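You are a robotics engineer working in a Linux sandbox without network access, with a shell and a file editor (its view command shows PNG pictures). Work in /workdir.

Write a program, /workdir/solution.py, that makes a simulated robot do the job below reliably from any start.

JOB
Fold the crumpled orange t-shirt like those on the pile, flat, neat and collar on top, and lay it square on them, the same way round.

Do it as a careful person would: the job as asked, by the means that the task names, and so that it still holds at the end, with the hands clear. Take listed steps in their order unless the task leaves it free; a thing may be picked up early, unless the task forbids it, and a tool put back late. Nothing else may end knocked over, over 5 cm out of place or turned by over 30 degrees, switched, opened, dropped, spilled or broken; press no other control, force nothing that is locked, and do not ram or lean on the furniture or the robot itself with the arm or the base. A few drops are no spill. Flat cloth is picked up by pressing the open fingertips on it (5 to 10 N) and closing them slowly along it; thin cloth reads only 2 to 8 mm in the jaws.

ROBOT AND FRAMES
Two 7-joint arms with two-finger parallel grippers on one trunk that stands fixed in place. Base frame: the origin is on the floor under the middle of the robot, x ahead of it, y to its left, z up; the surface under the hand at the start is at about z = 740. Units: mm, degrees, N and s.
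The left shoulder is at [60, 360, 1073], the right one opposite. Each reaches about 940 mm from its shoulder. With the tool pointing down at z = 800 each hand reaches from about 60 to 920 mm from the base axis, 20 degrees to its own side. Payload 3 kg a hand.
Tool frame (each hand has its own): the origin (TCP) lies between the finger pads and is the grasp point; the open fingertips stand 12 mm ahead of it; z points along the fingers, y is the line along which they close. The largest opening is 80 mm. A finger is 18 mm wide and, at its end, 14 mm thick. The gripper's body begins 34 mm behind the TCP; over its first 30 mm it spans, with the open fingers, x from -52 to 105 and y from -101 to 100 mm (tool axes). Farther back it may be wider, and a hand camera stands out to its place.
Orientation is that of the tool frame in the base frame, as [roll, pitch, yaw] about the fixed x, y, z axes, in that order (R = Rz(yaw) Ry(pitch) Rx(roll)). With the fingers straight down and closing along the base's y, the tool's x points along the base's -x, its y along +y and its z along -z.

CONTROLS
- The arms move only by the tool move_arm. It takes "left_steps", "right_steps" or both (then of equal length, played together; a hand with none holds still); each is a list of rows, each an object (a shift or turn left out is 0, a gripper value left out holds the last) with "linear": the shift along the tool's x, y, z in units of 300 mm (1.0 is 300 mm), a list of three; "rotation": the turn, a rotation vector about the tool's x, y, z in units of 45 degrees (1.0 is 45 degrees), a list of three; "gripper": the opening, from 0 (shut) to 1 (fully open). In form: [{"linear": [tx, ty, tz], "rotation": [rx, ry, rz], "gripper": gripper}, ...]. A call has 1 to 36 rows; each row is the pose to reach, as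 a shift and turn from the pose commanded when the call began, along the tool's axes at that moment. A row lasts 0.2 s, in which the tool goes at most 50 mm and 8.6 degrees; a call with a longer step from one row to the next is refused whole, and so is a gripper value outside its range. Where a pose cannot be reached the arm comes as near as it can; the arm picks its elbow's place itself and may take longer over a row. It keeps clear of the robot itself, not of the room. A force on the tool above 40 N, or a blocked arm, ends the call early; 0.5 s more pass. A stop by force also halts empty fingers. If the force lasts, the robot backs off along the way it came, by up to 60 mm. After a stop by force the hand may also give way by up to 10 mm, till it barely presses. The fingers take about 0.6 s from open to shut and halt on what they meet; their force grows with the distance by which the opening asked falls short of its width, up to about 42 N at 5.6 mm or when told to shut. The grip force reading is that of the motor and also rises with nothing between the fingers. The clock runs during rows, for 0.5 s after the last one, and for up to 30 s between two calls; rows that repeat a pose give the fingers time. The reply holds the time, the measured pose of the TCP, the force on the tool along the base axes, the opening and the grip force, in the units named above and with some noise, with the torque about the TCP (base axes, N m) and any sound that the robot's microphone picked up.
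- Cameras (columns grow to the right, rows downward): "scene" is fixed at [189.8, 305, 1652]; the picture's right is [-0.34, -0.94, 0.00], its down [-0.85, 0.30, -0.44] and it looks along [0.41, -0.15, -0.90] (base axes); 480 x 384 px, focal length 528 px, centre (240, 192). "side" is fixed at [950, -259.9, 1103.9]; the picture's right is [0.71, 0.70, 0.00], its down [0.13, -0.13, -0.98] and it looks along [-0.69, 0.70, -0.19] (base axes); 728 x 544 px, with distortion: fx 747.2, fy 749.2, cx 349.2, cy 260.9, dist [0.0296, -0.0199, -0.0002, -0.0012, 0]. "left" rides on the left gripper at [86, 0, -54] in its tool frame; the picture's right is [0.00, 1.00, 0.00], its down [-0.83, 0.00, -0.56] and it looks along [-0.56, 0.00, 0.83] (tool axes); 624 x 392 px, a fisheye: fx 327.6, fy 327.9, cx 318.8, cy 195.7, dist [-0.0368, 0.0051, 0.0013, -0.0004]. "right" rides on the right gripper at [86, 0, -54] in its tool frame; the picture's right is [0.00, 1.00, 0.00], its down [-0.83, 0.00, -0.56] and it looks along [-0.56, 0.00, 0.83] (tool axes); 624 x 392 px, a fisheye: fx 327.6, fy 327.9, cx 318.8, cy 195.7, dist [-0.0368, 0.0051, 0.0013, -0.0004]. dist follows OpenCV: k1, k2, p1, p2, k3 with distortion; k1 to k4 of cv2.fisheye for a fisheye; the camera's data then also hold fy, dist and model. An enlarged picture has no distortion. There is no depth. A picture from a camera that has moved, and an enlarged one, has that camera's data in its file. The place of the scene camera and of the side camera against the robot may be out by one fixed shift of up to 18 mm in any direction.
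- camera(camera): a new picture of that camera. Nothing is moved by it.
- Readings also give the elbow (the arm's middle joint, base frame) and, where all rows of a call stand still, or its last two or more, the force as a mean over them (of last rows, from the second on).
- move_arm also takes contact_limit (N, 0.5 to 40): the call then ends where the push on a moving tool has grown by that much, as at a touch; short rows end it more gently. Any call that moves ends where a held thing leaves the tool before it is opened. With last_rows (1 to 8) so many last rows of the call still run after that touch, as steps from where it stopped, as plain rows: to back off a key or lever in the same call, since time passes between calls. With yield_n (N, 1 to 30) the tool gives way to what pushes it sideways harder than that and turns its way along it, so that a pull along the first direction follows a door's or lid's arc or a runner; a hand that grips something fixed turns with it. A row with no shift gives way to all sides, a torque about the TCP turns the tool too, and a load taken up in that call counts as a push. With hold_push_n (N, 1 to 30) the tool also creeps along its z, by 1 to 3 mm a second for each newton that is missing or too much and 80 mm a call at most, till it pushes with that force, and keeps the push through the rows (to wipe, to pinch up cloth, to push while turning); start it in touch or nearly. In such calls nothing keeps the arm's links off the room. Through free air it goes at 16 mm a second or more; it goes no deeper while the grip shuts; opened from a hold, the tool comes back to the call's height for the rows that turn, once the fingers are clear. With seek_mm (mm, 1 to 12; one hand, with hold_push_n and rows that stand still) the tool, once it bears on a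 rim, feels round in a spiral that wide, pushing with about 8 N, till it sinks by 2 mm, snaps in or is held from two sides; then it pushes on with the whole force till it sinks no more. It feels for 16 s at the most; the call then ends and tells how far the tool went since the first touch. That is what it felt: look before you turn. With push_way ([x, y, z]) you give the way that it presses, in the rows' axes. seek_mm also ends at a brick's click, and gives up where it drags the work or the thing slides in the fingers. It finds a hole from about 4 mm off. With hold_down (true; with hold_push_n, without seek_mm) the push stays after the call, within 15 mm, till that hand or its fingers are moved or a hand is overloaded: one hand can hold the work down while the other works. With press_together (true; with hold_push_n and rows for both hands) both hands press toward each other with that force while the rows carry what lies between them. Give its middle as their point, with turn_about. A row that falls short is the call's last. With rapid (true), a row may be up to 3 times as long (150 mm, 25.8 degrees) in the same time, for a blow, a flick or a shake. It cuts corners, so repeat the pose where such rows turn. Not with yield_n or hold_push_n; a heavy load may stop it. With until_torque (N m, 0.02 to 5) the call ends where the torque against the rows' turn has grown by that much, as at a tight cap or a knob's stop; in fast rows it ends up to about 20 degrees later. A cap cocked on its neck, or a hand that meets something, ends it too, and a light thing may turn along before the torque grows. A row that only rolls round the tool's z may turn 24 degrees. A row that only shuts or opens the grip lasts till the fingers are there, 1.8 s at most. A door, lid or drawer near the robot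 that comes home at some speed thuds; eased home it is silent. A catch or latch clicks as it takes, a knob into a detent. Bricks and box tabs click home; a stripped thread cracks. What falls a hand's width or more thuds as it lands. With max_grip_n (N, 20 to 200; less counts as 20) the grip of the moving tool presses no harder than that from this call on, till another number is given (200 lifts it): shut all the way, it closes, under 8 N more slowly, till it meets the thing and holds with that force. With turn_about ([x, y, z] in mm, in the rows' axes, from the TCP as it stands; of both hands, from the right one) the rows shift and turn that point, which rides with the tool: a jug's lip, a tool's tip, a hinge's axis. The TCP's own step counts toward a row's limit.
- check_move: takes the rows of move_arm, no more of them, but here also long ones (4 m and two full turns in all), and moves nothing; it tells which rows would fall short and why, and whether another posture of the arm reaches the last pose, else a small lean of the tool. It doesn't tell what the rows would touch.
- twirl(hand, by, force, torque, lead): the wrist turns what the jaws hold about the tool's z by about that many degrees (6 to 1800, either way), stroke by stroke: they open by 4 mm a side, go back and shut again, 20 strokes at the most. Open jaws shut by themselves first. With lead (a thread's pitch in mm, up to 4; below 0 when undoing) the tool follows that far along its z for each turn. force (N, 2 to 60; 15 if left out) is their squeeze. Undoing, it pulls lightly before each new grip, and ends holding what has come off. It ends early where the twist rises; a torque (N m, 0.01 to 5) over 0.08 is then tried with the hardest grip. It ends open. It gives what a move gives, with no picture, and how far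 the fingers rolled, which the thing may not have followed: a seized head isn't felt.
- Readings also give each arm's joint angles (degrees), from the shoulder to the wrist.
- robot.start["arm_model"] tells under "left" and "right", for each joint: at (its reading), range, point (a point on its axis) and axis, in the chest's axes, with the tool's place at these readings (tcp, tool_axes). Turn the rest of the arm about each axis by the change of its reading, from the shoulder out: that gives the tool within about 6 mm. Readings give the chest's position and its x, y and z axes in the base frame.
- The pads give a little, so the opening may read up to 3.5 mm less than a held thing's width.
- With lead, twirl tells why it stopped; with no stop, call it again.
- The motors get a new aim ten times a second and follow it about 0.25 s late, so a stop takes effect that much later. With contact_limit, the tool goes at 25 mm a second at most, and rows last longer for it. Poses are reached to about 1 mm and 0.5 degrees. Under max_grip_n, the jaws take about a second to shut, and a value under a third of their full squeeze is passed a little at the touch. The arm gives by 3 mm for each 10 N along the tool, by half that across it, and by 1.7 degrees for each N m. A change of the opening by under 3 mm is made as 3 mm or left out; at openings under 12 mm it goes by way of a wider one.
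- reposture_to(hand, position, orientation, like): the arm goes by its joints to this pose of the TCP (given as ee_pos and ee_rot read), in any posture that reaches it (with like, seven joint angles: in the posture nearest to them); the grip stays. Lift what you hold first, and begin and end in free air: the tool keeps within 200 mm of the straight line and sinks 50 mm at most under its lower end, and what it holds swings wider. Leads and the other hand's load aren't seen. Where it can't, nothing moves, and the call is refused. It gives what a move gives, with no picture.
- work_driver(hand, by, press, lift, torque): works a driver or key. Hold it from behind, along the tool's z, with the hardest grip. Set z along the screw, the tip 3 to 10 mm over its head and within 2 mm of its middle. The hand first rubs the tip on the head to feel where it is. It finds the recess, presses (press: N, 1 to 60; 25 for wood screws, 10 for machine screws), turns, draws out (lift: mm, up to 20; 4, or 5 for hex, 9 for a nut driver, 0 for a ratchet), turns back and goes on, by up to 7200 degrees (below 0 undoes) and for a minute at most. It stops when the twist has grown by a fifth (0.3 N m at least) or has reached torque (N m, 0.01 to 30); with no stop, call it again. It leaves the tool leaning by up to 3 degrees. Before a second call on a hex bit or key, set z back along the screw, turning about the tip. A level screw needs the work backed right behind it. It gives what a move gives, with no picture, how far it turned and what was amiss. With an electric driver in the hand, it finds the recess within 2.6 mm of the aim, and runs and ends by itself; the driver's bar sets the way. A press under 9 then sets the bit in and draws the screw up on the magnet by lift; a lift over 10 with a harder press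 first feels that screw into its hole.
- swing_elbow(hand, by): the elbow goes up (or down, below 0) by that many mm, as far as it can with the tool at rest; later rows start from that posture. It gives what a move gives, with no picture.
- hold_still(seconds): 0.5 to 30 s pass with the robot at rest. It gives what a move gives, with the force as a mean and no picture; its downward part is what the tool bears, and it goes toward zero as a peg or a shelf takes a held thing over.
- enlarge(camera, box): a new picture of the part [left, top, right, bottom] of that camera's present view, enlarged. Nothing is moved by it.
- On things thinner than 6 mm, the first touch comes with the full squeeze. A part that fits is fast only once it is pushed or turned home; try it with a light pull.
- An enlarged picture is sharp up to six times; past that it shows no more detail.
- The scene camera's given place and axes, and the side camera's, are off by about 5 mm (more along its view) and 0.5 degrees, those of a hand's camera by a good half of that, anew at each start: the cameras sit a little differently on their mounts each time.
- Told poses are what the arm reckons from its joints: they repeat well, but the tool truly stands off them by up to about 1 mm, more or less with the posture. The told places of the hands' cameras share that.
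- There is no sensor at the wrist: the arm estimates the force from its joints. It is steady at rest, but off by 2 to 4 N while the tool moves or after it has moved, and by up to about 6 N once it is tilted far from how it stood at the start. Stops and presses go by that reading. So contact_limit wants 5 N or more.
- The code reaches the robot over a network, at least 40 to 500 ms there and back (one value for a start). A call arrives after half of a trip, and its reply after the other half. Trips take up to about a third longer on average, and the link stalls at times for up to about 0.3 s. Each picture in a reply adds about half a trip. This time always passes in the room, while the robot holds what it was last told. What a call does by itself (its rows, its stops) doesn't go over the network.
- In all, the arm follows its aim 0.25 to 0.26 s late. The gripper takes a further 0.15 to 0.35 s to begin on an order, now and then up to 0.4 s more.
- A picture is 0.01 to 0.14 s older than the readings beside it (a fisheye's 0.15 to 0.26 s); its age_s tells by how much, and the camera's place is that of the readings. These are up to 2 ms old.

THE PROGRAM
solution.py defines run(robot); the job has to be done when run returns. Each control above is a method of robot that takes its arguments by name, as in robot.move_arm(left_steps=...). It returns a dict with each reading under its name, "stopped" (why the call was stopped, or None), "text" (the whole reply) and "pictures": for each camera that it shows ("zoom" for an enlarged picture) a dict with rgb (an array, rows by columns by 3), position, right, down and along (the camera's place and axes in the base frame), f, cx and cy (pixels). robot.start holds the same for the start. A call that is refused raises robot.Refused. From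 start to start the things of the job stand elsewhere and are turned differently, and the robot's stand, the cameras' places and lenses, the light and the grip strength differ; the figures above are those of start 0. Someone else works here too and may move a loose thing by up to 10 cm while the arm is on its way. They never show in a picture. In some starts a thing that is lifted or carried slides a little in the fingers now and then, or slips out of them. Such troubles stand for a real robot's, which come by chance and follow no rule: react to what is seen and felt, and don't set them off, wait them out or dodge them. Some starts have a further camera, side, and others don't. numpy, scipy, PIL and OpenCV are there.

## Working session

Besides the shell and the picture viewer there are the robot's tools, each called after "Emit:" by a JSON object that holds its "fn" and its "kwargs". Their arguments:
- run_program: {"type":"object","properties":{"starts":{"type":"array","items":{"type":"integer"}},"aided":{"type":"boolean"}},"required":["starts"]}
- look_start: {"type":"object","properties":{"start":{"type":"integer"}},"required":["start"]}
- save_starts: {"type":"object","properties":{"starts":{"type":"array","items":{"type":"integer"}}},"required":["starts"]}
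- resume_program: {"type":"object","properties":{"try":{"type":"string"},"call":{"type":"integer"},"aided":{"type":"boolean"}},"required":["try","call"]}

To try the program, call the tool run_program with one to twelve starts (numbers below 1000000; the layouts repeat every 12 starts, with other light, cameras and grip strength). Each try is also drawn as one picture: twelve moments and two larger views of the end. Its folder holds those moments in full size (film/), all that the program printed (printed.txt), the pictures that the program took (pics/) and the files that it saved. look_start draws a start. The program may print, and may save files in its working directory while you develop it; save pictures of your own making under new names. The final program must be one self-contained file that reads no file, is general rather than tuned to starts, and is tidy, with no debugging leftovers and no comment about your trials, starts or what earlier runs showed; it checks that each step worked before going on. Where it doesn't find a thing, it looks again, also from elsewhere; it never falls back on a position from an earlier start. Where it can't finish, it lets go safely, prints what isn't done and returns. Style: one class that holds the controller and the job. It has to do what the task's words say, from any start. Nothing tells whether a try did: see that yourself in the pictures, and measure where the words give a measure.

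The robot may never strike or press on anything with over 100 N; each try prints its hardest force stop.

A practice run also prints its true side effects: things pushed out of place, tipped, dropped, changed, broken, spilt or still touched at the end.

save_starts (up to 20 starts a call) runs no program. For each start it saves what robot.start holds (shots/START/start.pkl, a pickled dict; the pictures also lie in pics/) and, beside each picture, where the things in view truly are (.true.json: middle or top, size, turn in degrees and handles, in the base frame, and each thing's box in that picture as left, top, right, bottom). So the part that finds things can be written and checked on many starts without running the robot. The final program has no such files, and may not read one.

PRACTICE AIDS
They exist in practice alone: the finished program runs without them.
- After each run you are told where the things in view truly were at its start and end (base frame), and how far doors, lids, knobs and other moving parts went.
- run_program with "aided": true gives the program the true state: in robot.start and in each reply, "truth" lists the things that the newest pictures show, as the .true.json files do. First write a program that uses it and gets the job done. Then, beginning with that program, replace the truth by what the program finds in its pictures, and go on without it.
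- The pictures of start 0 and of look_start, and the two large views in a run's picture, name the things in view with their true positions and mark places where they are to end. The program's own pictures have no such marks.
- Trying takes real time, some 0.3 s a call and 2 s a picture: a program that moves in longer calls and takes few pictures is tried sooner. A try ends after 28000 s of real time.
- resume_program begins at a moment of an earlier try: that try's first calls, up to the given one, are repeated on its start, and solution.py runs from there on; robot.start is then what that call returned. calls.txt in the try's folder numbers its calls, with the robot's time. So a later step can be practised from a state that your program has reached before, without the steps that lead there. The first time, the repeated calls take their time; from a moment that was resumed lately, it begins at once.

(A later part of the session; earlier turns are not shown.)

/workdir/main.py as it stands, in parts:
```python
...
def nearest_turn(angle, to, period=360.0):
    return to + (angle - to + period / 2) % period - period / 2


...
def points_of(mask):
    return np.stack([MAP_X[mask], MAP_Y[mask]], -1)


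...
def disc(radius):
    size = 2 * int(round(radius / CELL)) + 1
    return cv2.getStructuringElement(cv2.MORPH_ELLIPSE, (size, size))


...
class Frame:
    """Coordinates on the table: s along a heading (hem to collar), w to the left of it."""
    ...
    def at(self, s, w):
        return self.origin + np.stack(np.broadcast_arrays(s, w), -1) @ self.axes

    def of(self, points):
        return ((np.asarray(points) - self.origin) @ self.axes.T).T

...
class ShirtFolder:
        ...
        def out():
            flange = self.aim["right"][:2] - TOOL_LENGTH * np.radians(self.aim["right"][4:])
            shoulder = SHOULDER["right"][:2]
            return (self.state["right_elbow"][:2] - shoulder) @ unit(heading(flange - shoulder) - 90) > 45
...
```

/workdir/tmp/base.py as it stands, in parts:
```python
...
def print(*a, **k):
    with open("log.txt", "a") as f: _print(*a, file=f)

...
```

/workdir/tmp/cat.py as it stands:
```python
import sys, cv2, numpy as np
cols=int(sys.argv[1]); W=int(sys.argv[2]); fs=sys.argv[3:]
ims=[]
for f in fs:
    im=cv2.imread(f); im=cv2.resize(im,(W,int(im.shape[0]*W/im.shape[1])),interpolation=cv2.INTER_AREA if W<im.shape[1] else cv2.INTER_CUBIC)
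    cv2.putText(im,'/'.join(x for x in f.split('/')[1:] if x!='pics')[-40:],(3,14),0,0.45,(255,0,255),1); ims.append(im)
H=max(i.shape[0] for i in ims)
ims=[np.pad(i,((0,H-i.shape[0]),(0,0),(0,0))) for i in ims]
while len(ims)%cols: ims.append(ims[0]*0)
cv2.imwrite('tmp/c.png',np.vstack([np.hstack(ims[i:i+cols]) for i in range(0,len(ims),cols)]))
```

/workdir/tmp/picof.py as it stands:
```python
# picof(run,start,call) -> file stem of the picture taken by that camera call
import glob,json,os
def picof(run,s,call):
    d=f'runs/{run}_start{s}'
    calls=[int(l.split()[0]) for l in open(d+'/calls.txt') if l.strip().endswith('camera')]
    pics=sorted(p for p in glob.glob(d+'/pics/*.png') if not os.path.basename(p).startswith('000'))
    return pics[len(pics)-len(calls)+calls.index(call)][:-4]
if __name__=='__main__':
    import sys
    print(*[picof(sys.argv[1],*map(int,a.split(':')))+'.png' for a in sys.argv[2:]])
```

View /workdir/tmp/c.png

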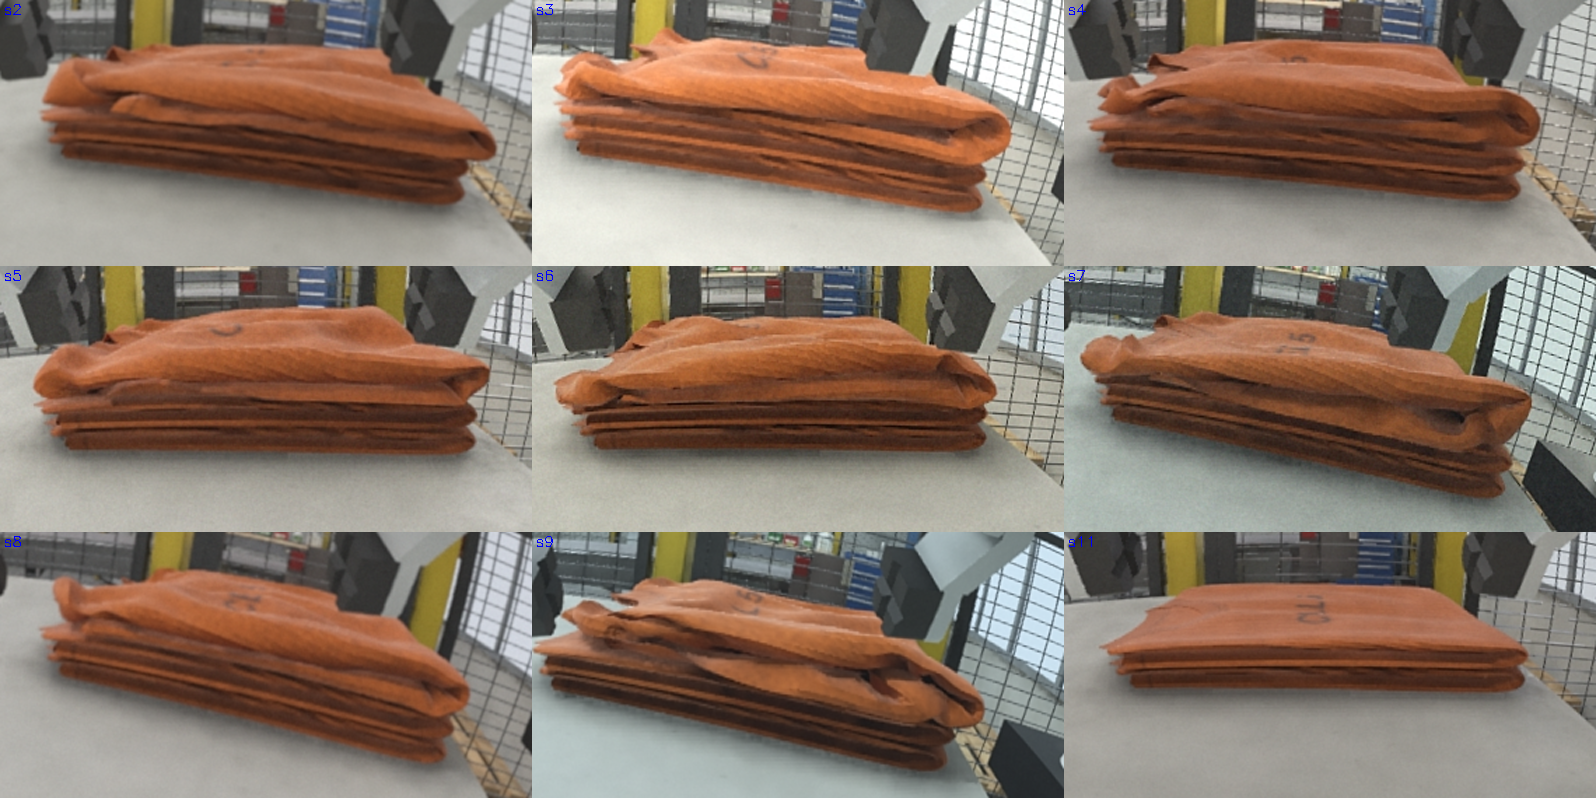

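```bash
cd /workdir && for s in 1 2 5; do echo == $s; grep -B3 -A2 "passed its limit" runs/035_start$s/log.txt | cut -c1-420; done; cat tmp/poses.py | head -20
```

```text
== 1
  #153 t=279.5 (2457) l[478,376,1292] F[1,1,0] o79.4 j[-2,98,109,-2] r[533,-113,903] F[-2,3,0] o80.1 j[30,116,69,-31]
  #154 t=281.6 (2459) l[478,376,1291] F[2,0,-1] o79.4 j[-2,98,109,-2] r[533,-113,902] F[0,2,-2] o80.1 j[-17,117,62,-42]
  #155 t=283.5 (2461) l[478,376,1291] F[2,1,0] o79.4 j[-2,98,109,-2] r[533,-118,758] F[0,2,-2] o80.1 j[-15,116,47,-38]
  #156 t=287.9 (2536) l[478,376,1291] F[0,1,0] o79.4 j[-2,98,109,-2] r[537,-338,763] F[0,3,1] o79.8 j[-27,133,29,-46] !! ['stopped in row 19 (right hand): the force on the tool passed its limit at 40 N (the readings are from after the stop); the commanded pose is now the measured one']
  #158 t=290.1 (2542) l[478,376,1291] F[1,1,0] o79.4 j[-2,98,109,-2] r[536,-288,913] F[1,3,-1] o80.1 j[-25,134,52,-50]
  #159 t=291.1 (2544) l[478,376,1291] F[1,1,0] o79.4 j[-2,98,109,-2] r[536,-289,979] F[0,1,-2] o80.1 j[-24,132,61,-53]
== 2
inspect [17.7 -7.2] 0.5 [183.9 183.6 144.4 148. ] front [156. 162. 176. 165. 184. 160. 156.] back [-179. -182. -171.] left [143. 143. 136.] right [-146. -142. -137.]
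  #174 t=364.9 (3100) l[481,381,1292] F[1,2,0] o79.9 j[4,97,110,-3] r[530,-109,900] F[0,-1,-1] o79.9 j[2,117,64,-37]
  #175 t=366.9 (3101) l[481,381,1292] F[2,1,1] o79.9 j[4,97,110,-3] r[530,-114,756] F[0,-1,0] o79.9 j[1,114,51,-30]
  #176 t=370.4 (3140) l[481,381,1292] F[2,3,1] o79.9 j[4,97,110,-3] r[532,-270,758] F[0,0,-1] o79.9 j[-7,129,38,-34] !! ['stopped in row 14 (right hand): the force on the tool passed its limit at 40 N (the readings are from after the stop); the commanded pose is now the measured one']
  #178 t=373.2 (3150) l[481,381,1292] F[2,2,1] o79.9 j[4,97,110,-3] r[532,-221,908] F[0,-1,-1] o79.9 j[-1,129,57,-43]
  #179 t=374.4 (3151) l[481,381,1292] F[2,2,0] o79.9 j[4,97,110,-3] r[532,-220,980] F[0,-2,0] o79.9 j[0,127,65,-48]
== 5
inspect [ 24.7 -15.3] -4.8 [184.9 172.7 141.5 158.5] front [165. 169. 175. 166. 178. 173. 171.] back [-168. -171. -170.] left [140. 140. 135.] right [-145. -153. -146.]
  #176 t=313.0 (2677) l[516,379,1291] F[1,-2,3] o79.8 j[2,90,110,-2] r[638,32,898] F[0,1,3] o80.1 j[15,65,87,-38]
  #177 t=314.8 (2678) l[516,379,1291] F[1,-1,3] o79.8 j[2,90,110,-2] r[639,26,755] F[0,2,5] o79.8 j[13,62,77,-34]
  #178 t=319.7 (2755) l[516,379,1291] F[2,0,0] o79.8 j[2,90,110,-2] r[640,-229,755] F[-1,2,3] o80.1 j[8,104,52,-37] !! ['stopped in row 21 (right hand): the force on the tool passed its limit at 40 N (the readings are from after the stop); the commanded pose is now the measured one']
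  #180 t=321.9 (2766) l[516,379,1291] F[2,0,3] o79.8 j[2,90,110,-2] r[639,-180,905] F[0,0,1] o80.1 j[12,103,67,-44]
  #181 t=322.9 (2766) l[516,379,1291] F[2,0,0] o79.8 j[2,90,110,-2] r[639,-180,980] F[1,1,0] o80.1 j[14,102,74,-48]
import sys,re,numpy as np
sys.path.insert(0,'.')
from main import *
# poses.py RUN start first last
run_,st,a,b=sys.argv[1],sys.argv[2],int(sys.argv[3]),int(sys.argv[4])
t=open(f'runs/{run_}_start{st}/full.txt').read().split('--- #')[1:]
f=ShirtFolder.__new__(ShirtFolder)
for blk in t:
    n=int(blk.split()[0])
    if not a<=n<=b: continue
    f.state={k:eval(v) for k,v in re.findall(r'^(\w+(?: angles)?): (\[.*\]|[-\d.]+)$',blk,re.M)}
    print(n,f.state['time'],*[f"{h[0]}{np.round(f.measured(h,-90 if h=='left' else 90)).astype(int).tolist()} o{f.state[h+'_opening']}" for h in HANDS])
```

```bash
cd /workdir && python tmp/poses.py 035 5 158 190; python - <<'E'
import re,glob,numpy as np
for s in range(11):
    L=open(f'runs/035_start{s}/log.txt').read()
    print(s,[int(z)-1292 for z in re.findall(r'r\[[-\d]+,[-\d]+,(12[89]\d)\] F\S+ o[78]\d',L)], [int(z)-1292 for z in re.findall(r'l\[[-\d]+,[-\d]+,(12[89]\d)\] F\S+ o[78]\d.*r\[[-\d]+,[-\d]+,12[89]\d\]',L)])
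E
grep -A22 -m1 "#178 move" runs/035_start5/full.txt | cut -c1-300; tail -3 runs/035_start5/calls.txt | cut -c1-300
```

```text
158 281.9 l[673, -41, 887, -90, 0, 0] o39.6 r[669, -262, 887, 90, 0, 0] o39.6
161 283.5 l[674, -41, 827, -89, 0, 0] o39.6 r[669, -262, 826, 90, 0, 0] o39.6
162 287.0 l[674, -41, 802, -89, 0, 0] o39.6 r[669, -262, 801, 90, 0, 0] o39.6
163 288.5 l[674, -41, 803, -89, 0, 0] o39.6 r[670, -262, 800, 90, 0, 0] o39.6
164 289.3 l[674, -41, 803, -89, 0, 0] o39.6 r[669, -262, 800, 90, 0, 0] o39.6
165 292.1 l[689, -41, 803, -89, 0, 0] o7.2 r[684, -261, 800, 90, 0, 0] o4.5
166 293.0 l[689, -41, 803, -89, 0, 0] o7.2 r[684, -261, 800, 90, 0, 0] o4.5
167 296.3 l[763, -39, 803, -90, 4, -2] o3.9 r[764, -263, 802, 90, 0, 0] o4.5
170 302.3 l[763, -39, 802, -90, 4, -2] o39.6 r[764, -263, 801, 90, 0, 0] o40.5
171 304.1 l[789, -39, 882, -90, 9, -5] o39.9 r[790, -262, 881, 90, 0, 0] o40.5
172 305.5 l[789, -39, 979, -90, 10, -6] o39.9 r[789, -261, 978, 90, 0, 0] o40.5
173 308.9 l[516, 379, 1291, 0, -15, 0] o79.8 r[597, -152, 1288, 0, -14, 0] o80.1
176 313.0 l[516, 379, 1291, 0, -15, 0] o79.8 r[638, 32, 898, 89, 1, -30] o80.1
177 314.8 l[516, 379, 1291, 0, -15, 0] o79.8 r[639, 26, 755, 89, 1, -30] o79.8
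178 319.7 l[516, 379, 1291, 0, -15, 0] o79.8 r[640, -229, 755, 89, 0, -30] o80.1
180 321.9 l[516, 379, 1291, 0, -15, 0] o79.8 r[639, -180, 905, 89, 0, -30] o80.1
181 322.9 l[516, 379, 1291, 0, -15, 0] o79.8 r[639, -180, 980, 89, 0, -30] o80.1
182 326.4 l[516, 379, 1291, 0, -15, 0] o79.8 r[601, -384, 1292, 0, -15, 0] o80.1
185 330.4 l[516, 379, 1291, 0, -15, 0] o79.8 r[647, -192, 902, 89, 0, -20] o80.1
186 332.2 l[516, 379, 1291, 0, -15, 0] o79.8 r[648, -197, 757, 89, 0, -20] o80.1
187 335.3 l[516, 379, 1291, 0, -15, 0] o79.8 r[648, -331, 756, 89, 0, -20] o80.1
189 337.5 l[516, 379, 1291, 0, -15, 0] o79.8 r[647, -281, 907, 89, 0, -20] o80.1
190 338.5 l[516, 379, 1291, 0, -15, 0] o79.8 r[647, -282, 980, 89, 0, -20] o80.1
0 [0, 0, 0, 1, -1, 0, 0, 1, -4, 0, 0, 1] [0, 0, 0, 0, 0, 0, -3, -2, 1, 0, -2, 1]
1 [0, 0, -1, 0, -2, -2, -2, -2, 0, 0, 1, -2, 0, 0] [0, 0, 0, -1, 0, 0, -1, 0, 0, 0, 0, 0, 0, 0]
2 [0, 0, -1, -1, -1, -1, 0, 0, 0, 0, 0, 0, -2, 0, 0] [0, 0, -1, -1, -2, 0, 0, 0, 0, 0, 0, 0, 0, 0, 0]
3 [0, 0, 0, 0, -1, -1, 0, 0, -2, -1, -1, 0, 2, 0, 0, 0, 0] [0, 0, 1, 0, -1, 0, -2, 0, 0, 0, 0, -2, -2, -2, -2, -1, 0]
4 [-1, 0, 0, 0, 0, 0, -1, 0, 0, -1, -2, -1, -1, -2, -2] [0, 0, 1, 1, 1, 1, 1, -1, 0, -1, 0, 0, 1, -1, -1]
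5 [-1, 0, 0, -1, -1, -1, 0, 0, 0, 0, -4, 0, 0] [0, 0, -1, 0, 0, 0, -3, -4, -4, 0, -1, -1, -1]
6 [0, 0, -1, -1, 0, 0, -2, -1, -2, -2, -1, 0, 0, 0, 0, -2, -2] [-1, 0, 0, -1, 0, 0, 3, 0, 0, 0, 0, -2, -2, -2, 0, -1, -1]
7 [0, 0, 0, 0, 0, -2, -1, 0, 0, 1, -1, -1, -1] [0, 0, 0, 0, -1, 0, -2, -4, -4, 0, 0, -1, 0]
8 [0, 0, 0, 0, 0, 0, -2, 0, -1, -1, 0, 0, 0, -1, -1, 0, 0, 0] [0, 0, 0, 0, 0, 0, -1, 0, 0, -1, 0, 0, 0, 1, 0, 1, -2, -2]
9 [0, 0, -2, 0, -1, -1, 0, 1, 1, 0, 0, 1, 1, 0, 0] [0, 0, 0, 0, 0, 0, -2, -1, -1, -1, -1, 0, 0, 1, 1]
10 [0, -1, -1, 1, 0, -1, 0, 0, 0, 0, 0, 0, -2, 0, 0, 0, -2] [0, 0, -1, 0, -1, 0, -1, 1, 0, -1, -2, 1, -1, -1, 0, 0, 0]
--- #178 move_arm {'right_steps': 29} 
time: 319.7
left_ee_pos: [516.0, 379.0, 1290.9]
left_ee_rot: [-179.9, -15.2, -180.0]
left_contact_force: [1.9, 0.4, 0.3]
left_moment: [-0.2, 0.33, -0.04]
left_opening: 79.8
left_gripper_force: 0.0
left_joint angles: [-4.3, -5.7, 2.0, 90.3, -0.3, 110.5, -2.4]
left_elbow: [111.1, 361.0, 1395.9]
right_ee_pos: [639.5, -229.4, 755.4]
right_ee_rot: [-179.3, -30.1, -90.9]
right_contact_force: [-1.3, 2.3, 2.9]
right_moment: [-0.12, -0.07, 0.07]
right_opening: 80.1
right_gripper_force: 0.1
right_joint angles: [11.9, 43.3, 7.6, 104.4, -44.6, 52.4, -37.3]
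right_elbow: [328.0, -293.1, 1247.0]
right joints allow a turn about the tool's z of: [210.0, -180.0]
chest position: [0.0, -0.1, 1073.1]
chest axes: [[1.0, 0.0, 0.0], [0.0, 1.0, 0.0], [0.0, 0.0, 1.0]]
stops so far: 1, the hardest at 40 N
stopped in row 21 (right hand): the force on the tool passed its limit at 40 N (the readings are from after the stop); the commanded pose is now the measured one
196 348.6 s move_arm
197 348.8 s camera
198 350.5 s move_arm
```

```bash
cd /workdir && cat > tmp/inktest.py <<'E'
import sys,cv2,numpy as np,glob,re
sys.path.insert(0,'.')
from main import *
from multiprocessing import Pool
def print_frame(colour, mask, toward):
    def dip(grid, blur, radius):
        grid = cv2.GaussianBlur(grid, (0, 0), blur)
        return 1 - grid / np.maximum(cv2.morphologyEx(grid, cv2.MORPH_CLOSE, disc(radius)), 0.01)
    tint = (colour[..., 0] - colour[..., 2]) / (colour.sum(axis=2) + 20)
    ink = points_of((np.minimum(dip(colour[..., 0], 0.8, 14), dip(tint, 1.2, 20)) > 0.13) & (cv2.erode(mask.astype(np.uint8), disc(14)) > 0))
    best = (0, None, 0)
    if len(ink) < 20: return best
    for angle in toward + np.arange(-30, 31, 1.5):
        frame = Frame(ink.mean(axis=0), angle)
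        marks = np.arange(-400, 401, 2.0)
        counts = np.histogram2d(*frame.of(ink), [marks, marks])[0].astype(np.float32)
        part = np.sqrt(np.maximum(cv2.boxFilter(counts, -1, (17, 5), normalize=False), 0))
        score = sum(np.roll(part, (i, j), (0, 1)) for i in (-5, 0, 5) for j in (-25, -8, 8, 25)) ** 2 / 12
        i, j = np.unravel_index(score.argmax(), score.shape)
        if score[i, j] > best[0]: best = score[i, j], Frame(frame.at(marks[i] + 1, marks[j] + 1), angle), len(ink)
    return best
def job(a):
    d,k,kind=a; m=cv2.imread(f'{d}/map{k:02d}.png',-1); col=m[...,2::-1].astype(np.float32); mask=m[...,3]==255
    old=ShirtFolder.ink(col,mask); sc,fr,n=print_frame(col,mask,0 if kind=='pile' else 90)
    dev=''
    if kind=='pile' and len(old)>110 and fr:
        c,sz,an=cv2.minAreaRect(np.float32(old)); dev=(np.int32(fr.origin-c).tolist(), round(fr.angle-nearest_turn(an,0,90.0),1))
    return kind,d[5:],k,len(old),int(sc),dev
J=[]
for d in sorted(glob.glob('runs/029_*')+glob.glob('runs/03[45]_*')):
    step=None; L=open(d+'/log.txt').read().split('\n'); n=0
    for i,l in enumerate(L):
        if l.startswith('STEP'): step=l.split()[1]; n=int(l.split()[2])
        if l.startswith('SETBACK'): step=None
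        if l.startswith('map'):
            k=int(l.split()[1]); nx=L[i+1]
            if nx.startswith('print'): J.append((d,k,'pile'))
            elif step=='spread_out' and k==3: J.append((d,k,'open'))
            elif step=='fold_near_side': J.append((d,k,'down' if n%2==0 else 'up_folded')); step=None
            elif step=='fold_far_side': J.append((d,k,'strip')); step=None
            elif step=='fold_in_half' and nx.startswith('STEP'): J.append((d,k,'packet')); step=None
if __name__=='__main__':
    R=Pool(8).map(job,J)
    for kind in ['open','up_folded','down','strip','packet','pile']:
        print(kind,sorted([(r[4],r[3]) for r in R if r[0]==kind]))
    print([r[5] for r in R if r[0]=='pile'])
E
time python tmp/inktest.py; nproc
```

```text
open [(0, 0), (0, 3), (0, 8), (15, 33), (24, 43), (26, 43), (30, 59), (31, 51), (32, 56), (34, 62), (37, 68), (38, 67), (41, 73), (42, 73), (43, 78), (43, 78), (47, 82), (48, 85), (48, 123), (51, 87), (51, 87), (51, 89), (54, 95), (81, 115), (106, 134), (109, 138), (111, 139), (112, 139), (122, 147), (189, 229), (193, 215), (237, 257), (249, 255), (266, 279), (306, 326)]
up_folded [(14, 25), (18, 36), (21, 38), (24, 43), (37, 64), (40, 71), (44, 75), (48, 84), (49, 85), (51, 87), (52, 68), (67, 102), (70, 97), (138, 164), (169, 188), (175, 196), (209, 186), (220, 243), (265, 285), (298, 313), (306, 324), (311, 328), (322, 325), (359, 373), (384, 407)]
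down [(0, 0), (0, 0), (0, 0), (0, 0), (0, 0), (0, 0), (0, 0), (0, 0), (0, 0), (0, 0), (0, 0), (0, 0), (0, 0), (0, 0), (0, 0), (0, 0), (0, 0), (0, 0), (0, 0), (0, 0), (0, 0), (0, 0), (0, 0), (0, 0), (0, 0), (0, 0), (0, 0), (0, 0), (0, 0), (0, 0), (0, 0), (0, 0), (0, 0), (0, 0), (0, 0), (0, 0), (0, 0), (0, 0), (0, 0), (0, 0), (0, 0), (0, 0), (0, 0), (0, 1), (0, 1), (0, 1), (0, 3), (0, 3), (0, 5), (0, 7), (0, 12), (0, 15), (0, 17), (15, 16), (22, 32), (40, 108)]
strip [(0, 0), (0, 0), (0, 0), (0, 0), (0, 0), (0, 0), (0, 0), (0, 0), (0, 0), (0, 0), (0, 0), (0, 0), (0, 0), (0, 0), (0, 0), (0, 0), (0, 1), (0, 3), (0, 3), (0, 3), (0, 3), (0, 3), (0, 3), (0, 4), (0, 4), (0, 6), (0, 8), (0, 12), (7, 10), (9, 22), (9, 22), (10, 19), (11, 19), (11, 22), (13, 26), (15, 28), (15, 33), (17, 32), (20, 41), (24, 41), (51, 71)]
packet [(0, 0), (0, 0), (0, 0), (0, 0), (0, 0), (0, 0), (0, 0), (0, 0), (0, 0), (0, 0), (0, 0), (0, 0), (0, 0), (0, 0), (0, 0), (0, 0), (0, 0), (0, 1), (0, 1), (0, 3), (0, 6), (0, 7), (0, 7), (0, 8), (0, 13), (0, 17), (10, 26), (16, 20), (16, 37)]
pile [(18, 27), (81, 166), (216, 267), (219, 314), (290, 307), (331, 387), (334, 378), (336, 370), (350, 401), (360, 376), (362, 396), (362, 397), (363, 405), (368, 393), (368, 399), (370, 413), (373, 585), (385, 408), (387, 399), (388, 417), (390, 418), (393, 418), (401, 448), (406, 436), (406, 443), (409, 432), (417, 444), (445, 493), (452, 468), (456, 490), (464, 498), (487, 518)]
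[([-1, 3], np.float64(-1.0)), ([0, 1], np.float64(-2.0)), ([0, 1], np.float64(-1.0)), ([0, 0], np.float64(-1.0)), ([0, 1], np.float64(1.0)), ([0, -1], np.float64(-1.0)), '', ([0, 1], np.float64(-1.1)), ([0, 0], np.float64(-0.5)), ([-4, 4], np.float64(-32.7)), ([-3, -20], np.float64(-66.5)), ([-1, 1], np.float64(-2.6)), ([0, 0], np.float64(-3.1)), ([17, 16], np.float64(-50.3)), ([-1, 0], np.float64(-1.0)), ([0, 0], np.float64(-0.2)), ([0, 0], np.float64(-0.5)), ([0, 0], np.float64(-2.5)), ([0, 1], np.float64(-2.0)), ([0, 0], np.float64(-1.5)), ([0, 1], np.float64(-1.1)), ([0, 1], np.float64(-0.9)), ([0, 1], np.float64(-2.7)), ([-1, 0], np.float64(-1.7)), ([-1, 2], np.float64(-2.8)), ([0, -17], np.float64(3.6)), ([0, 1], np.float64(-0.4)), ([1, 0], np.float64(0.0)), ([0, 2], np.float64(-2.5)), ([0, 0], np.float64(-1.1)), ([0, 0], np.float64(0.4)), ([0, 0], np.float64(0.3))]
2
real	0m20.875s
user	0m39.406s
sys	0m1.003s
```

```bash
cd /workdir && cat > tmp/inktest2.py <<'E'
import sys; sys.path.insert(0,'tmp')
from inktest import *
import matplotlib; matplotlib.use('Agg'); import matplotlib.pyplot as plt
E
python -c "import matplotlib" 2>&1; cat > tmp/inktest2.py <<'E'
import sys; sys.path.insert(0,'tmp')
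from inktest import *
def feats(a):
    d,k,kind=a; m=cv2.imread(f'{d}/map{k:02d}.png',-1); colour=m[...,2::-1].astype(np.float32); mask=m[...,3]==255
    def dip(grid, blur, radius):
        grid = cv2.GaussianBlur(grid, (0, 0), blur)
        return 1 - grid / np.maximum(cv2.morphologyEx(grid, cv2.MORPH_CLOSE, disc(radius)), 0.01)
    inner=(cv2.erode(mask.astype(np.uint8), disc(14)) > 0)
    dr=dip(colour[...,0],.8,14); out=[]
    for off,th,ch in ((20,.13,2),(0,.13,2),(0,.18,2),(0,.23,2),(-40,.13,2),(-40,.18,2),(0,.15,1)):
        tint = (colour[..., 0] - colour[..., ch]) / np.maximum(colour.sum(axis=2) + off,20)
        out.append(int(((dr>.13)&(dip(tint,1.2,20)>th)&inner).sum()))
    return kind,d[5:],k,out
if __name__=='__main__':
    R=Pool(2).map(feats,J)
    for i in range(7):
        print('variant',i)
        for kinds in (['open','up_folded'],['down','strip','packet'],['pile']):
            v=sorted(r[3][i] for r in R if r[0] in kinds); print('  ',kinds, v[:16] if kinds[0]!='down' else v[-16:], 'median',np.median(v))
    print(sorted([(r[3][2],r[1],r[2]) for r in R if r[0] in ('down','strip','packet')])[-5:]); print(sorted([(r[3][2],r[1],r[2]) for r in R if r[0] in ('open','up_folded')])[:6])
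E
python tmp/inktest2.py
```

```text
Traceback (most recent call last):
  File "<string>", line 1, in <module>
    import matplotlib
ModuleNotFoundError: No module named 'matplotlib'
variant 0
   ['open', 'up_folded'] [0, 4, 14, 33, 35, 36, 38, 43, 43, 43, 51, 59, 62, 64, 64, 68] median 92.5
   ['down', 'strip', 'packet'] [22, 23, 25, 26, 26, 28, 30, 32, 33, 34, 35, 38, 43, 80, 80, 114] median 0.0
   ['pile'] [59, 267, 309, 370, 377, 378, 393, 394, 396, 399, 399, 401, 405, 412, 412, 413] median 415.0
variant 1
   ['open', 'up_folded'] [0, 3, 15, 26, 30, 32, 32, 35, 37, 38, 45, 50, 52, 58, 60, 61] median 86.5
   ['down', 'strip', 'packet'] [20, 21, 21, 23, 23, 28, 29, 29, 33, 35, 43, 44, 57, 61, 99, 100] median 0.0
   ['pile'] [53, 253, 269, 281, 342, 353, 365, 367, 367, 372, 379, 379, 382, 383, 389, 390] median 390.0
variant 2
   ['open', 'up_folded'] [0, 0, 0, 0, 0, 0, 0, 0, 0, 2, 8, 10, 11, 12, 13, 14] median 35.5
   ['down', 'strip', 'packet'] [1, 2, 2, 3, 3, 3, 3, 5, 5, 5, 8, 9, 10, 13, 37, 37] median 0.0
   ['pile'] [7, 66, 112, 120, 176, 184, 191, 193, 200, 201, 206, 206, 208, 208, 208, 211] median 211.5
variant 3
   ['open', 'up_folded'] [0, 0, 0, 0, 0, 0, 0, 0, 0, 0, 0, 0, 0, 0, 0, 0] median 0.0
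   ['down', 'strip', 'packet'] [0, 0, 0, 0, 0, 0, 0, 0, 0, 0, 0, 0, 0, 1, 1, 17] median 0.0
   ['pile'] [1, 8, 16, 20, 43, 58, 59, 59, 61, 61, 63, 63, 65, 70, 70, 77] median 77.0
variant 4
   ['open', 'up_folded'] [0, 1, 2, 5, 13, 14, 17, 26, 28, 28, 29, 31, 33, 34, 35, 35] median 71.0
   ['down', 'strip', 'packet'] [21, 25, 25, 26, 28, 28, 29, 30, 32, 34, 40, 40, 45, 71, 128, 161] median 0.0
   ['pile'] [42, 160, 204, 214, 237, 272, 276, 287, 293, 298, 303, 306, 313, 318, 318, 321] median 321.5
variant 5
   ['open', 'up_folded'] [0, 0, 0, 0, 0, 0, 0, 0, 0, 0, 0, 0, 0, 0, 0, 1] median 9.5
   ['down', 'strip', 'packet'] [1, 2, 4, 5, 5, 5, 5, 5, 6, 8, 8, 13, 22, 31, 55, 61] median 0.0
   ['pile'] [7, 39, 61, 74, 90, 100, 104, 114, 116, 120, 123, 128, 134, 146, 147, 150] median 152.0
variant 6
   ['open', 'up_folded'] [0, 0, 0, 0, 0, 0, 0, 0, 0, 0, 0, 0, 0, 0, 0, 0] median 2.0
   ['down', 'strip', 'packet'] [3, 4, 6, 7, 8, 8, 8, 8, 9, 9, 11, 15, 26, 52, 53, 77] median 0.0
   ['pile'] [6, 13, 39, 47, 69, 72, 81, 87, 91, 91, 93, 95, 104, 108, 113, 116] median 116.5
[(9, '029_start11', 9), (10, '034_start6', 9), (13, '034_start9', 4), (37, '034_start4', 6), (37, '034_start9', 7)]
[(0, '029_start0', 3), (0, '029_start7', 3), (0, '029_start9', 3), (0, '034_start0', 3), (0, '034_start1', 5), (0, '035_start0', 3)]
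```

```bash
cd /workdir && for s in 0 8 1 5; do echo == $s; awk '/STEP lay_on_pile/{f=1} f' runs/035_start$s/log.txt | grep -E "^(corners|bite|dip|share|SETB)" | head -20 | tr '\n' ';' | cut -c1-700; echo; done; python tmp/liftview.py 035:0,8,1,5; cp tmp/c.png tmp/c1.png; python tmp/pregrip.py left 035:0,8,1,5,2,3,4,6,7,9,10
```

```text
== 0
corners [ 325. -108.] [325. 108.];share left 5.6 1960;bite left -1.5 -5.0;share right 3.8 1969;bite right 1.5 -3.0;dip left 1.3;dip right 1.3;share left 100.0 112;share right 0.0 112;SETBACK a shoulder stayed on the table;corners [ 315. -112.] [323. 109.];share left 10.2 1963;bite left 1.5 6.0;share right 11.5 1968;bite right -8.5 4.0;dip left 0.6;dip right 2.0;share left 0.0 110;share right 0.0 115;share left 4.9 1970;

== 8
corners [ 321. -111.] [328. 112.];share left 7.0 1959;bite left -3.5 -8.0;share right 5.0 1958;bite right 0.5 -2.0;dip left 1.0;dip right 2.2;share left 100.0 115;share right 0.0 112;SETBACK a shoulder stayed on the table;corners [ 308. -110.] [319. 109.];share left 3.9 1964;bite left -5.5 -6.0;share right 7.2 1964;bite right 1.5 -3.0;dip left 2.6;dip right 3.6;share left 0.0 116;share right 0.0 112;share left 3.9 1963;

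== 1
corners [ 332. -108.] [327. 109.];share left 7.9 1962;bite left -12.0 -4.0;share right 6.2 1962;bite right -7.5 4.0;dip left 2.0;dip right 2.1;share left 0.0 111;share right 0.0 111;

== 5
corners [ 330. -109.] [322. 114.];share left 8.5 1961;bite left 2.5 -5.0;share right 3.9 1955;bite right 0.5 -5.0;dip left 5.0;dip right 1.0;share left 0.0 115;share right 0.0 110;share left 8.9 1965;share right 1.7 1963;
Traceback (most recent call last):
  File "/workdir/tmp/pregrip.py", line 13, in <module>
    cams=[int(l.split()[0]) for l in open(f'runs/{run}_start{s}/calls.txt') if l.strip().endswith('camera') and float(l.split()[1])>=float(L[j-1].split()[1][2:])-0.05]
                                                                                                                                     ~~~~~^^^^^^^^^^^^^^^^^^^^^^^
ValueError: could not convert string to float: ''
```

View /workdir/tmp/c1.png

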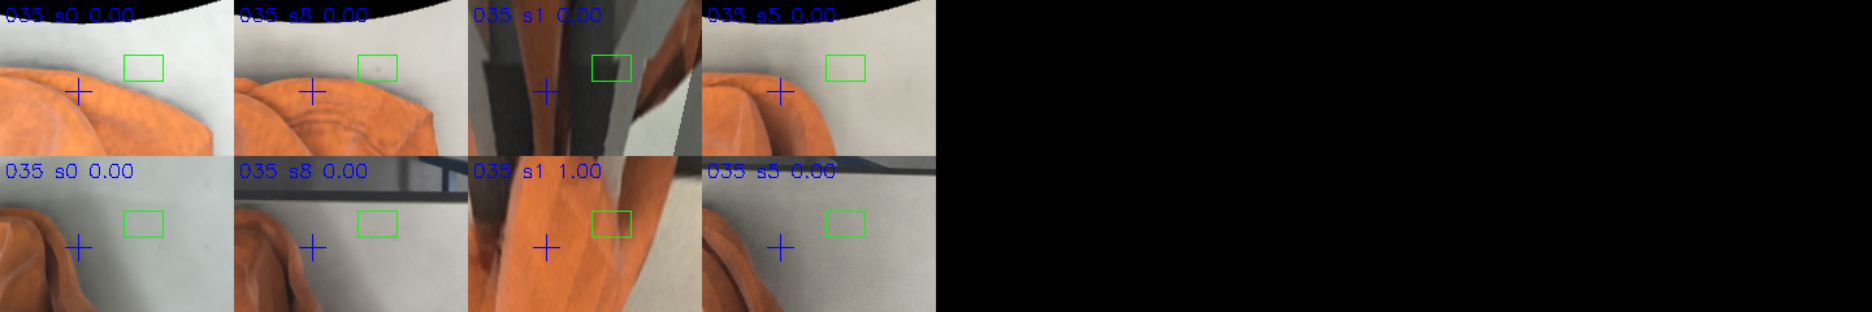

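View /workdir/tmp/c.png

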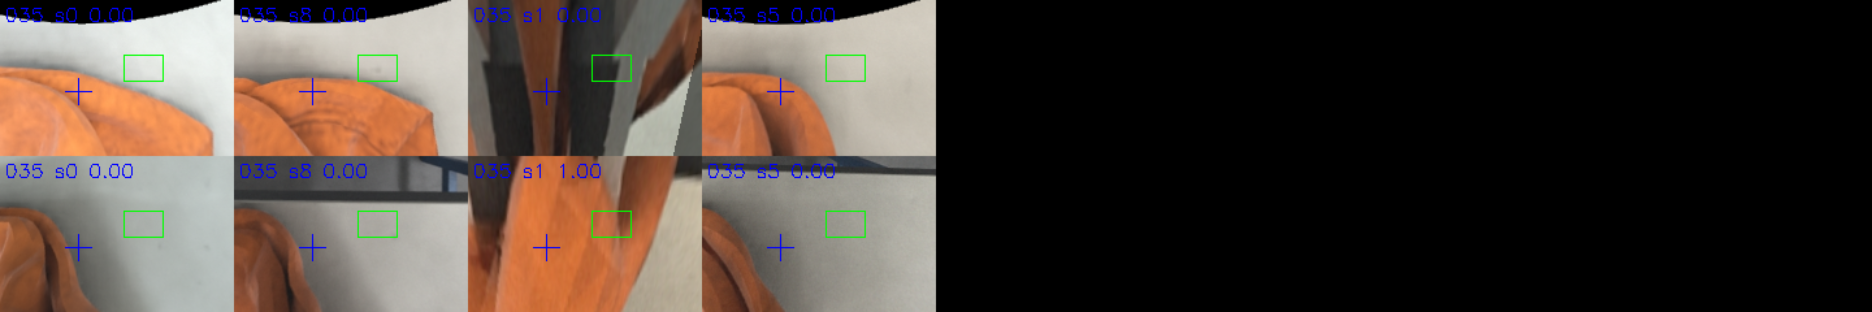

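```bash
cd /workdir && ls runs/035_start0/hands* runs/035_start8/hands* runs/035_start1/hands*; python tmp/cat.py 2 900 $(for s in 0 8; do ls runs/035_start$s/hands*_1.png | head -2; done) $(for s in 1 5 7 3 2 9; do ls runs/035_start$s/hands*_1.png | head -1; done); cat tmp/pregrip.py
```

```text
runs/035_start0/hands08_1.png
runs/035_start0/hands10_1.png
runs/035_start0/hands10_2.png
runs/035_start0/hands11_1.png
runs/035_start1/hands08_1.png
runs/035_start1/hands08_2.png
runs/035_start8/hands11_1.png
runs/035_start8/hands13_1.png
runs/035_start8/hands13_2.png
runs/035_start8/hands14_1.png
# pregrip.py hand RUN:starts ... : hand pictures over the packet's grips, laid flat, with the fingers' true landing places
import sys,re,cv2,json,numpy as np
sys.path.insert(0,'tmp'); sys.path.insert(0,'.')
from picof import picof
import main
from main import *
hand=sys.argv[1]; T=[]
for arg in sys.argv[2:]:
  run,ss=arg.split(':')
  for s in ss.split(','):
    L=open(f'runs/{run}_start{s}/log.txt').read().split('\n')
    i=next(i for i,l in enumerate(L) if l.startswith('STEP lay_on')); j=next(j for j in range(i,len(L)) if L[j].startswith('share'))
    cams=[int(l.split()[0]) for l in open(f'runs/{run}_start{s}/calls.txt') if l.strip().endswith('camera') and float(l.split()[1])>=float(L[j-1].split()[1][2:])-0.05]
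    d=next(d for d in range(j,len(L)) if L[d].startswith('dip right')); h=HANDS.index(hand)
    p=[np.array(eval(x)) for x in re.findall(r' [lr](\[.*?\])',L[d+1])][h]; o=[re.findall(r' o([\d.]+)',l)[h] for l in L[d+1:d+9] if l.startswith('  #')]
    n=int(L[d+1].split()[0][1:]); full=open(f'runs/{run}_start{s}/full.txt').read().split(f'--- #{n} ')[1]
    R=Rotation.from_euler('xyz',eval(re.search(hand+r'_ee_rot: (\[.*?\])',full)[1]),degrees=True)
    st=picof(run,int(s),cams[h]); pic=json.load(open(st+'.json')); pic['rgb']=cv2.imread(st+'.png')[...,::-1]
    main.MAP_X,main.MAP_Y=np.meshgrid(p[0]+np.arange(75,-75,-.5),p[1]+np.arange(75,-75,-.5),indexing='ij')
    col,_=ShirtFolder.laid_flat(pic,8.0); t=np.uint8(col[...,::-1]).copy()
    for a in (-1,1):
        q=R.apply([[x,a*(float(o[0])/2+y),12] for x,y in((-9,0),(9,0),(9,14),(-9,14))]); cv2.polylines(t,[np.int32(150-2*q[:,1::-1])],True,(255,0,0),1)
    cv2.putText(t,f'{run} s{s} {o[2]} {o[4]} '+L[d-1+h].split()[-1],(3,16),0,.55,(255,0,0),1); T.append(t)
T+=[0*T[0]]*(-len(T)%6)
cv2.imwrite('tmp/c.png',np.vstack([np.hstack(T[i:i+6]) for i in range(0,len(T),6)]))
```

View /workdir/tmp/c.png

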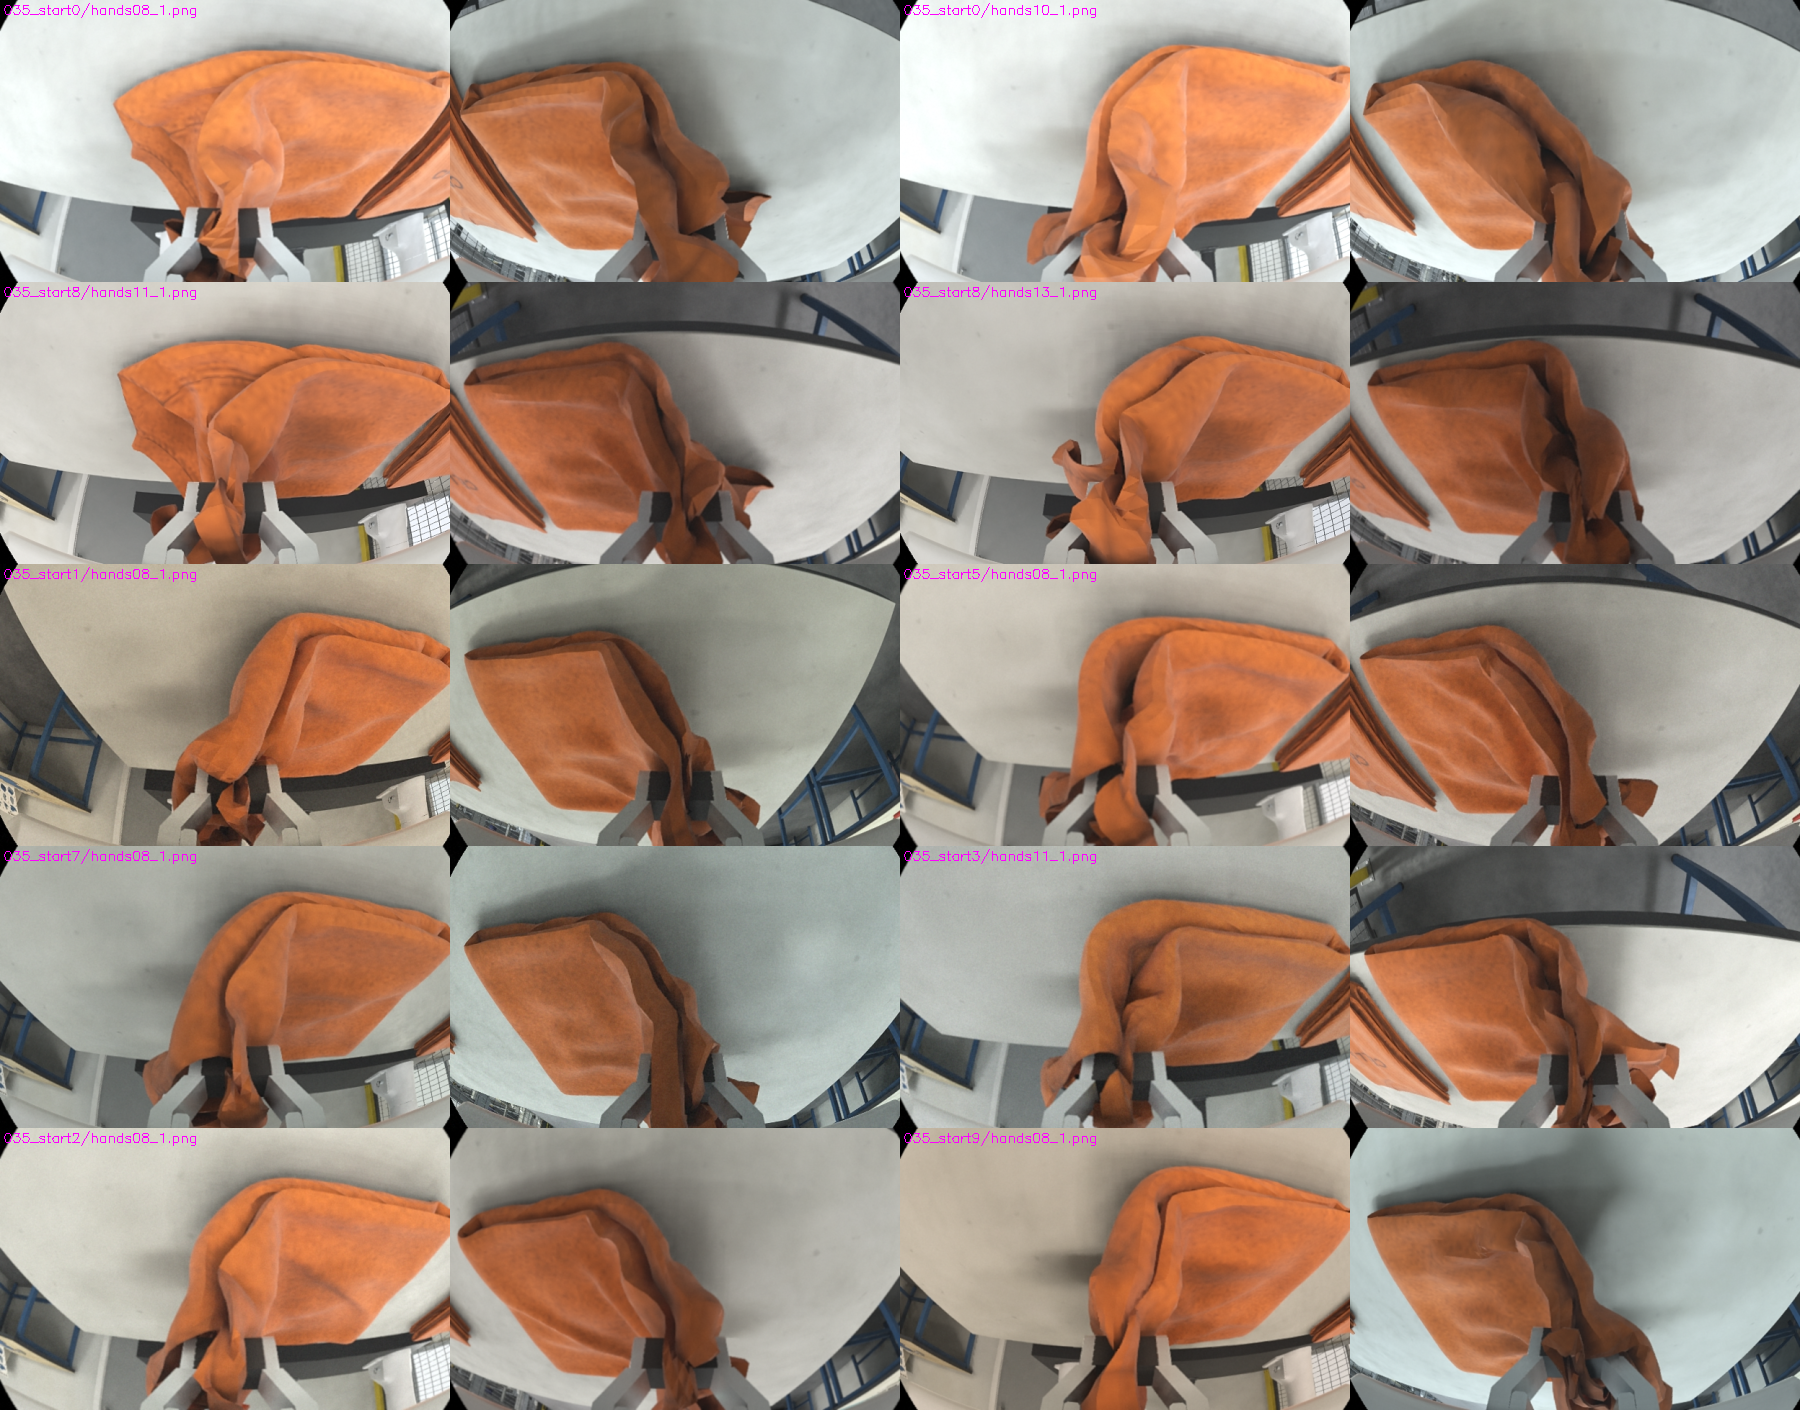

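```bash
cd /workdir && sed -i 's/float(L\[j-1\].split()\[1\]\[2:\])/float([x for x in L[:j] if x.startswith("  #")][-1].split()[1][2:])/; s/if L\[j\].startswith(.share.))/if L[j].startswith("share"))/' tmp/pregrip.py && python tmp/pregrip.py left 035:0,8,1,5,2,3,4,6,7,9,10; for s in 0 8 7; do n=$(awk '/STEP lay_on_pile/{f=1} f&&/dip right/{getline; print substr($1,2); exit}' runs/035_start$s/log.txt); grep -E "^  #($((n-2))|$((n-1))|$n|$((n+1))|$((n+2))|$((n+3))) " runs/035_start$s/log.txt | cut -c1-200; echo; done
```

```text
  #103 t=230.9 (1848) l[574,362,758] F[1,-4,4] o72.9 j[-3,122,39,-186] r[356,350,760] F[-1,-1,3] o73.1 j[8,62,54,82]
  #104 t=232.6 (1870) l[573,362,759] F[1,-3,2] o72.9 j[-3,122,39,-186] r[356,350,759] F[-1,-2,3] o73.1 j[8,62,54,82]
  #105 t=233.8 (1885) l[573,362,759] F[2,-3,2] o72.9 j[-3,122,39,-186] r[356,350,759] F[0,0,5] o72.9 j[8,64,52,82]
  #106 t=236.3 (1929) l[575,347,761] F[0,0,8] o7.1 j[-3,122,39,-184] r[356,335,761] F[-2,1,9] o7.8 j[7,71,48,84]
  #107 t=237.3 (1948) l[575,347,761] F[0,0,8] o7.1 j[-3,122,39,-184] r[357,335,761] F[-2,1,9] o7.8 j[7,71,48,84]
  #108 t=239.4 (1987) l[580,286,857] F[1,-3,-1] o6.1 j[-2,117,59,-173] r[358,271,854] F[-1,1,-1] o7.7 j[14,94,44,77]

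  #164 t=382.9 (2891) l[685,293,758] F[1,0,2] o73.1 j[12,107,30,-170] r[455,300,759] F[2,0,1] o73.1 j[-9,65,48,70]
  #165 t=384.6 (2914) l[685,292,757] F[1,1,3] o73.1 j[12,107,30,-171] r[454,300,760] F[2,0,1] o72.8 j[-9,66,48,70]
  #166 t=385.6 (2926) l[685,293,758] F[1,-1,3] o73.3 j[12,107,30,-170] r[455,300,759] F[2,0,2] o72.8 j[-9,66,48,70]
  #167 t=392.9 (3016) l[685,277,759] F[1,3,6] o8.1 j[12,107,30,-168] r[455,284,762] F[1,-1,8] o8.6 j[-9,72,44,70]
  #168 t=393.9 (3040) l[685,277,759] F[1,3,6] o8.1 j[12,107,30,-168] r[455,285,762] F[1,-1,8] o8.6 j[-9,72,44,70]
  #169 t=395.8 (3073) l[687,223,854] F[0,4,-1] o7.3 j[14,85,72,-164] r[453,220,856] F[2,0,-2] o8.3 j[-4,95,41,61]

  #117 t=262.3 (1942) l[639,328,758] F[0,-1,3] o72.8 j[-8,116,32,-191] r[403,320,759] F[-2,2,2] o73.0 j[138,67,51,54]
  #118 t=263.9 (1965) l[639,328,759] F[0,0,2] o72.6 j[-8,116,32,-191] r[404,320,759] F[-2,0,3] o73.3 j[138,66,52,54]
  #119 t=265.1 (1979) l[639,327,758] F[-1,0,3] o72.6 j[-8,116,32,-191] r[404,319,760] F[-2,1,2] o73.0 j[138,68,50,54]
  #120 t=268.3 (2034) l[640,312,760] F[1,1,7] o8.4 j[-8,116,31,-190] r[404,305,762] F[-1,3,8] o8.6 j[138,74,47,52]
  #121 t=269.3 (2051) l[640,312,760] F[1,1,7] o8.4 j[-8,116,31,-190] r[404,305,762] F[-1,3,8] o8.6 j[138,74,47,52]
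  #122 t=271.2 (2089) l[643,258,858] F[0,-1,0] o7.7 j[-12,100,67,-176] r[404,250,856] F[1,2,-2] o7.3 j[136,93,48,41]
```

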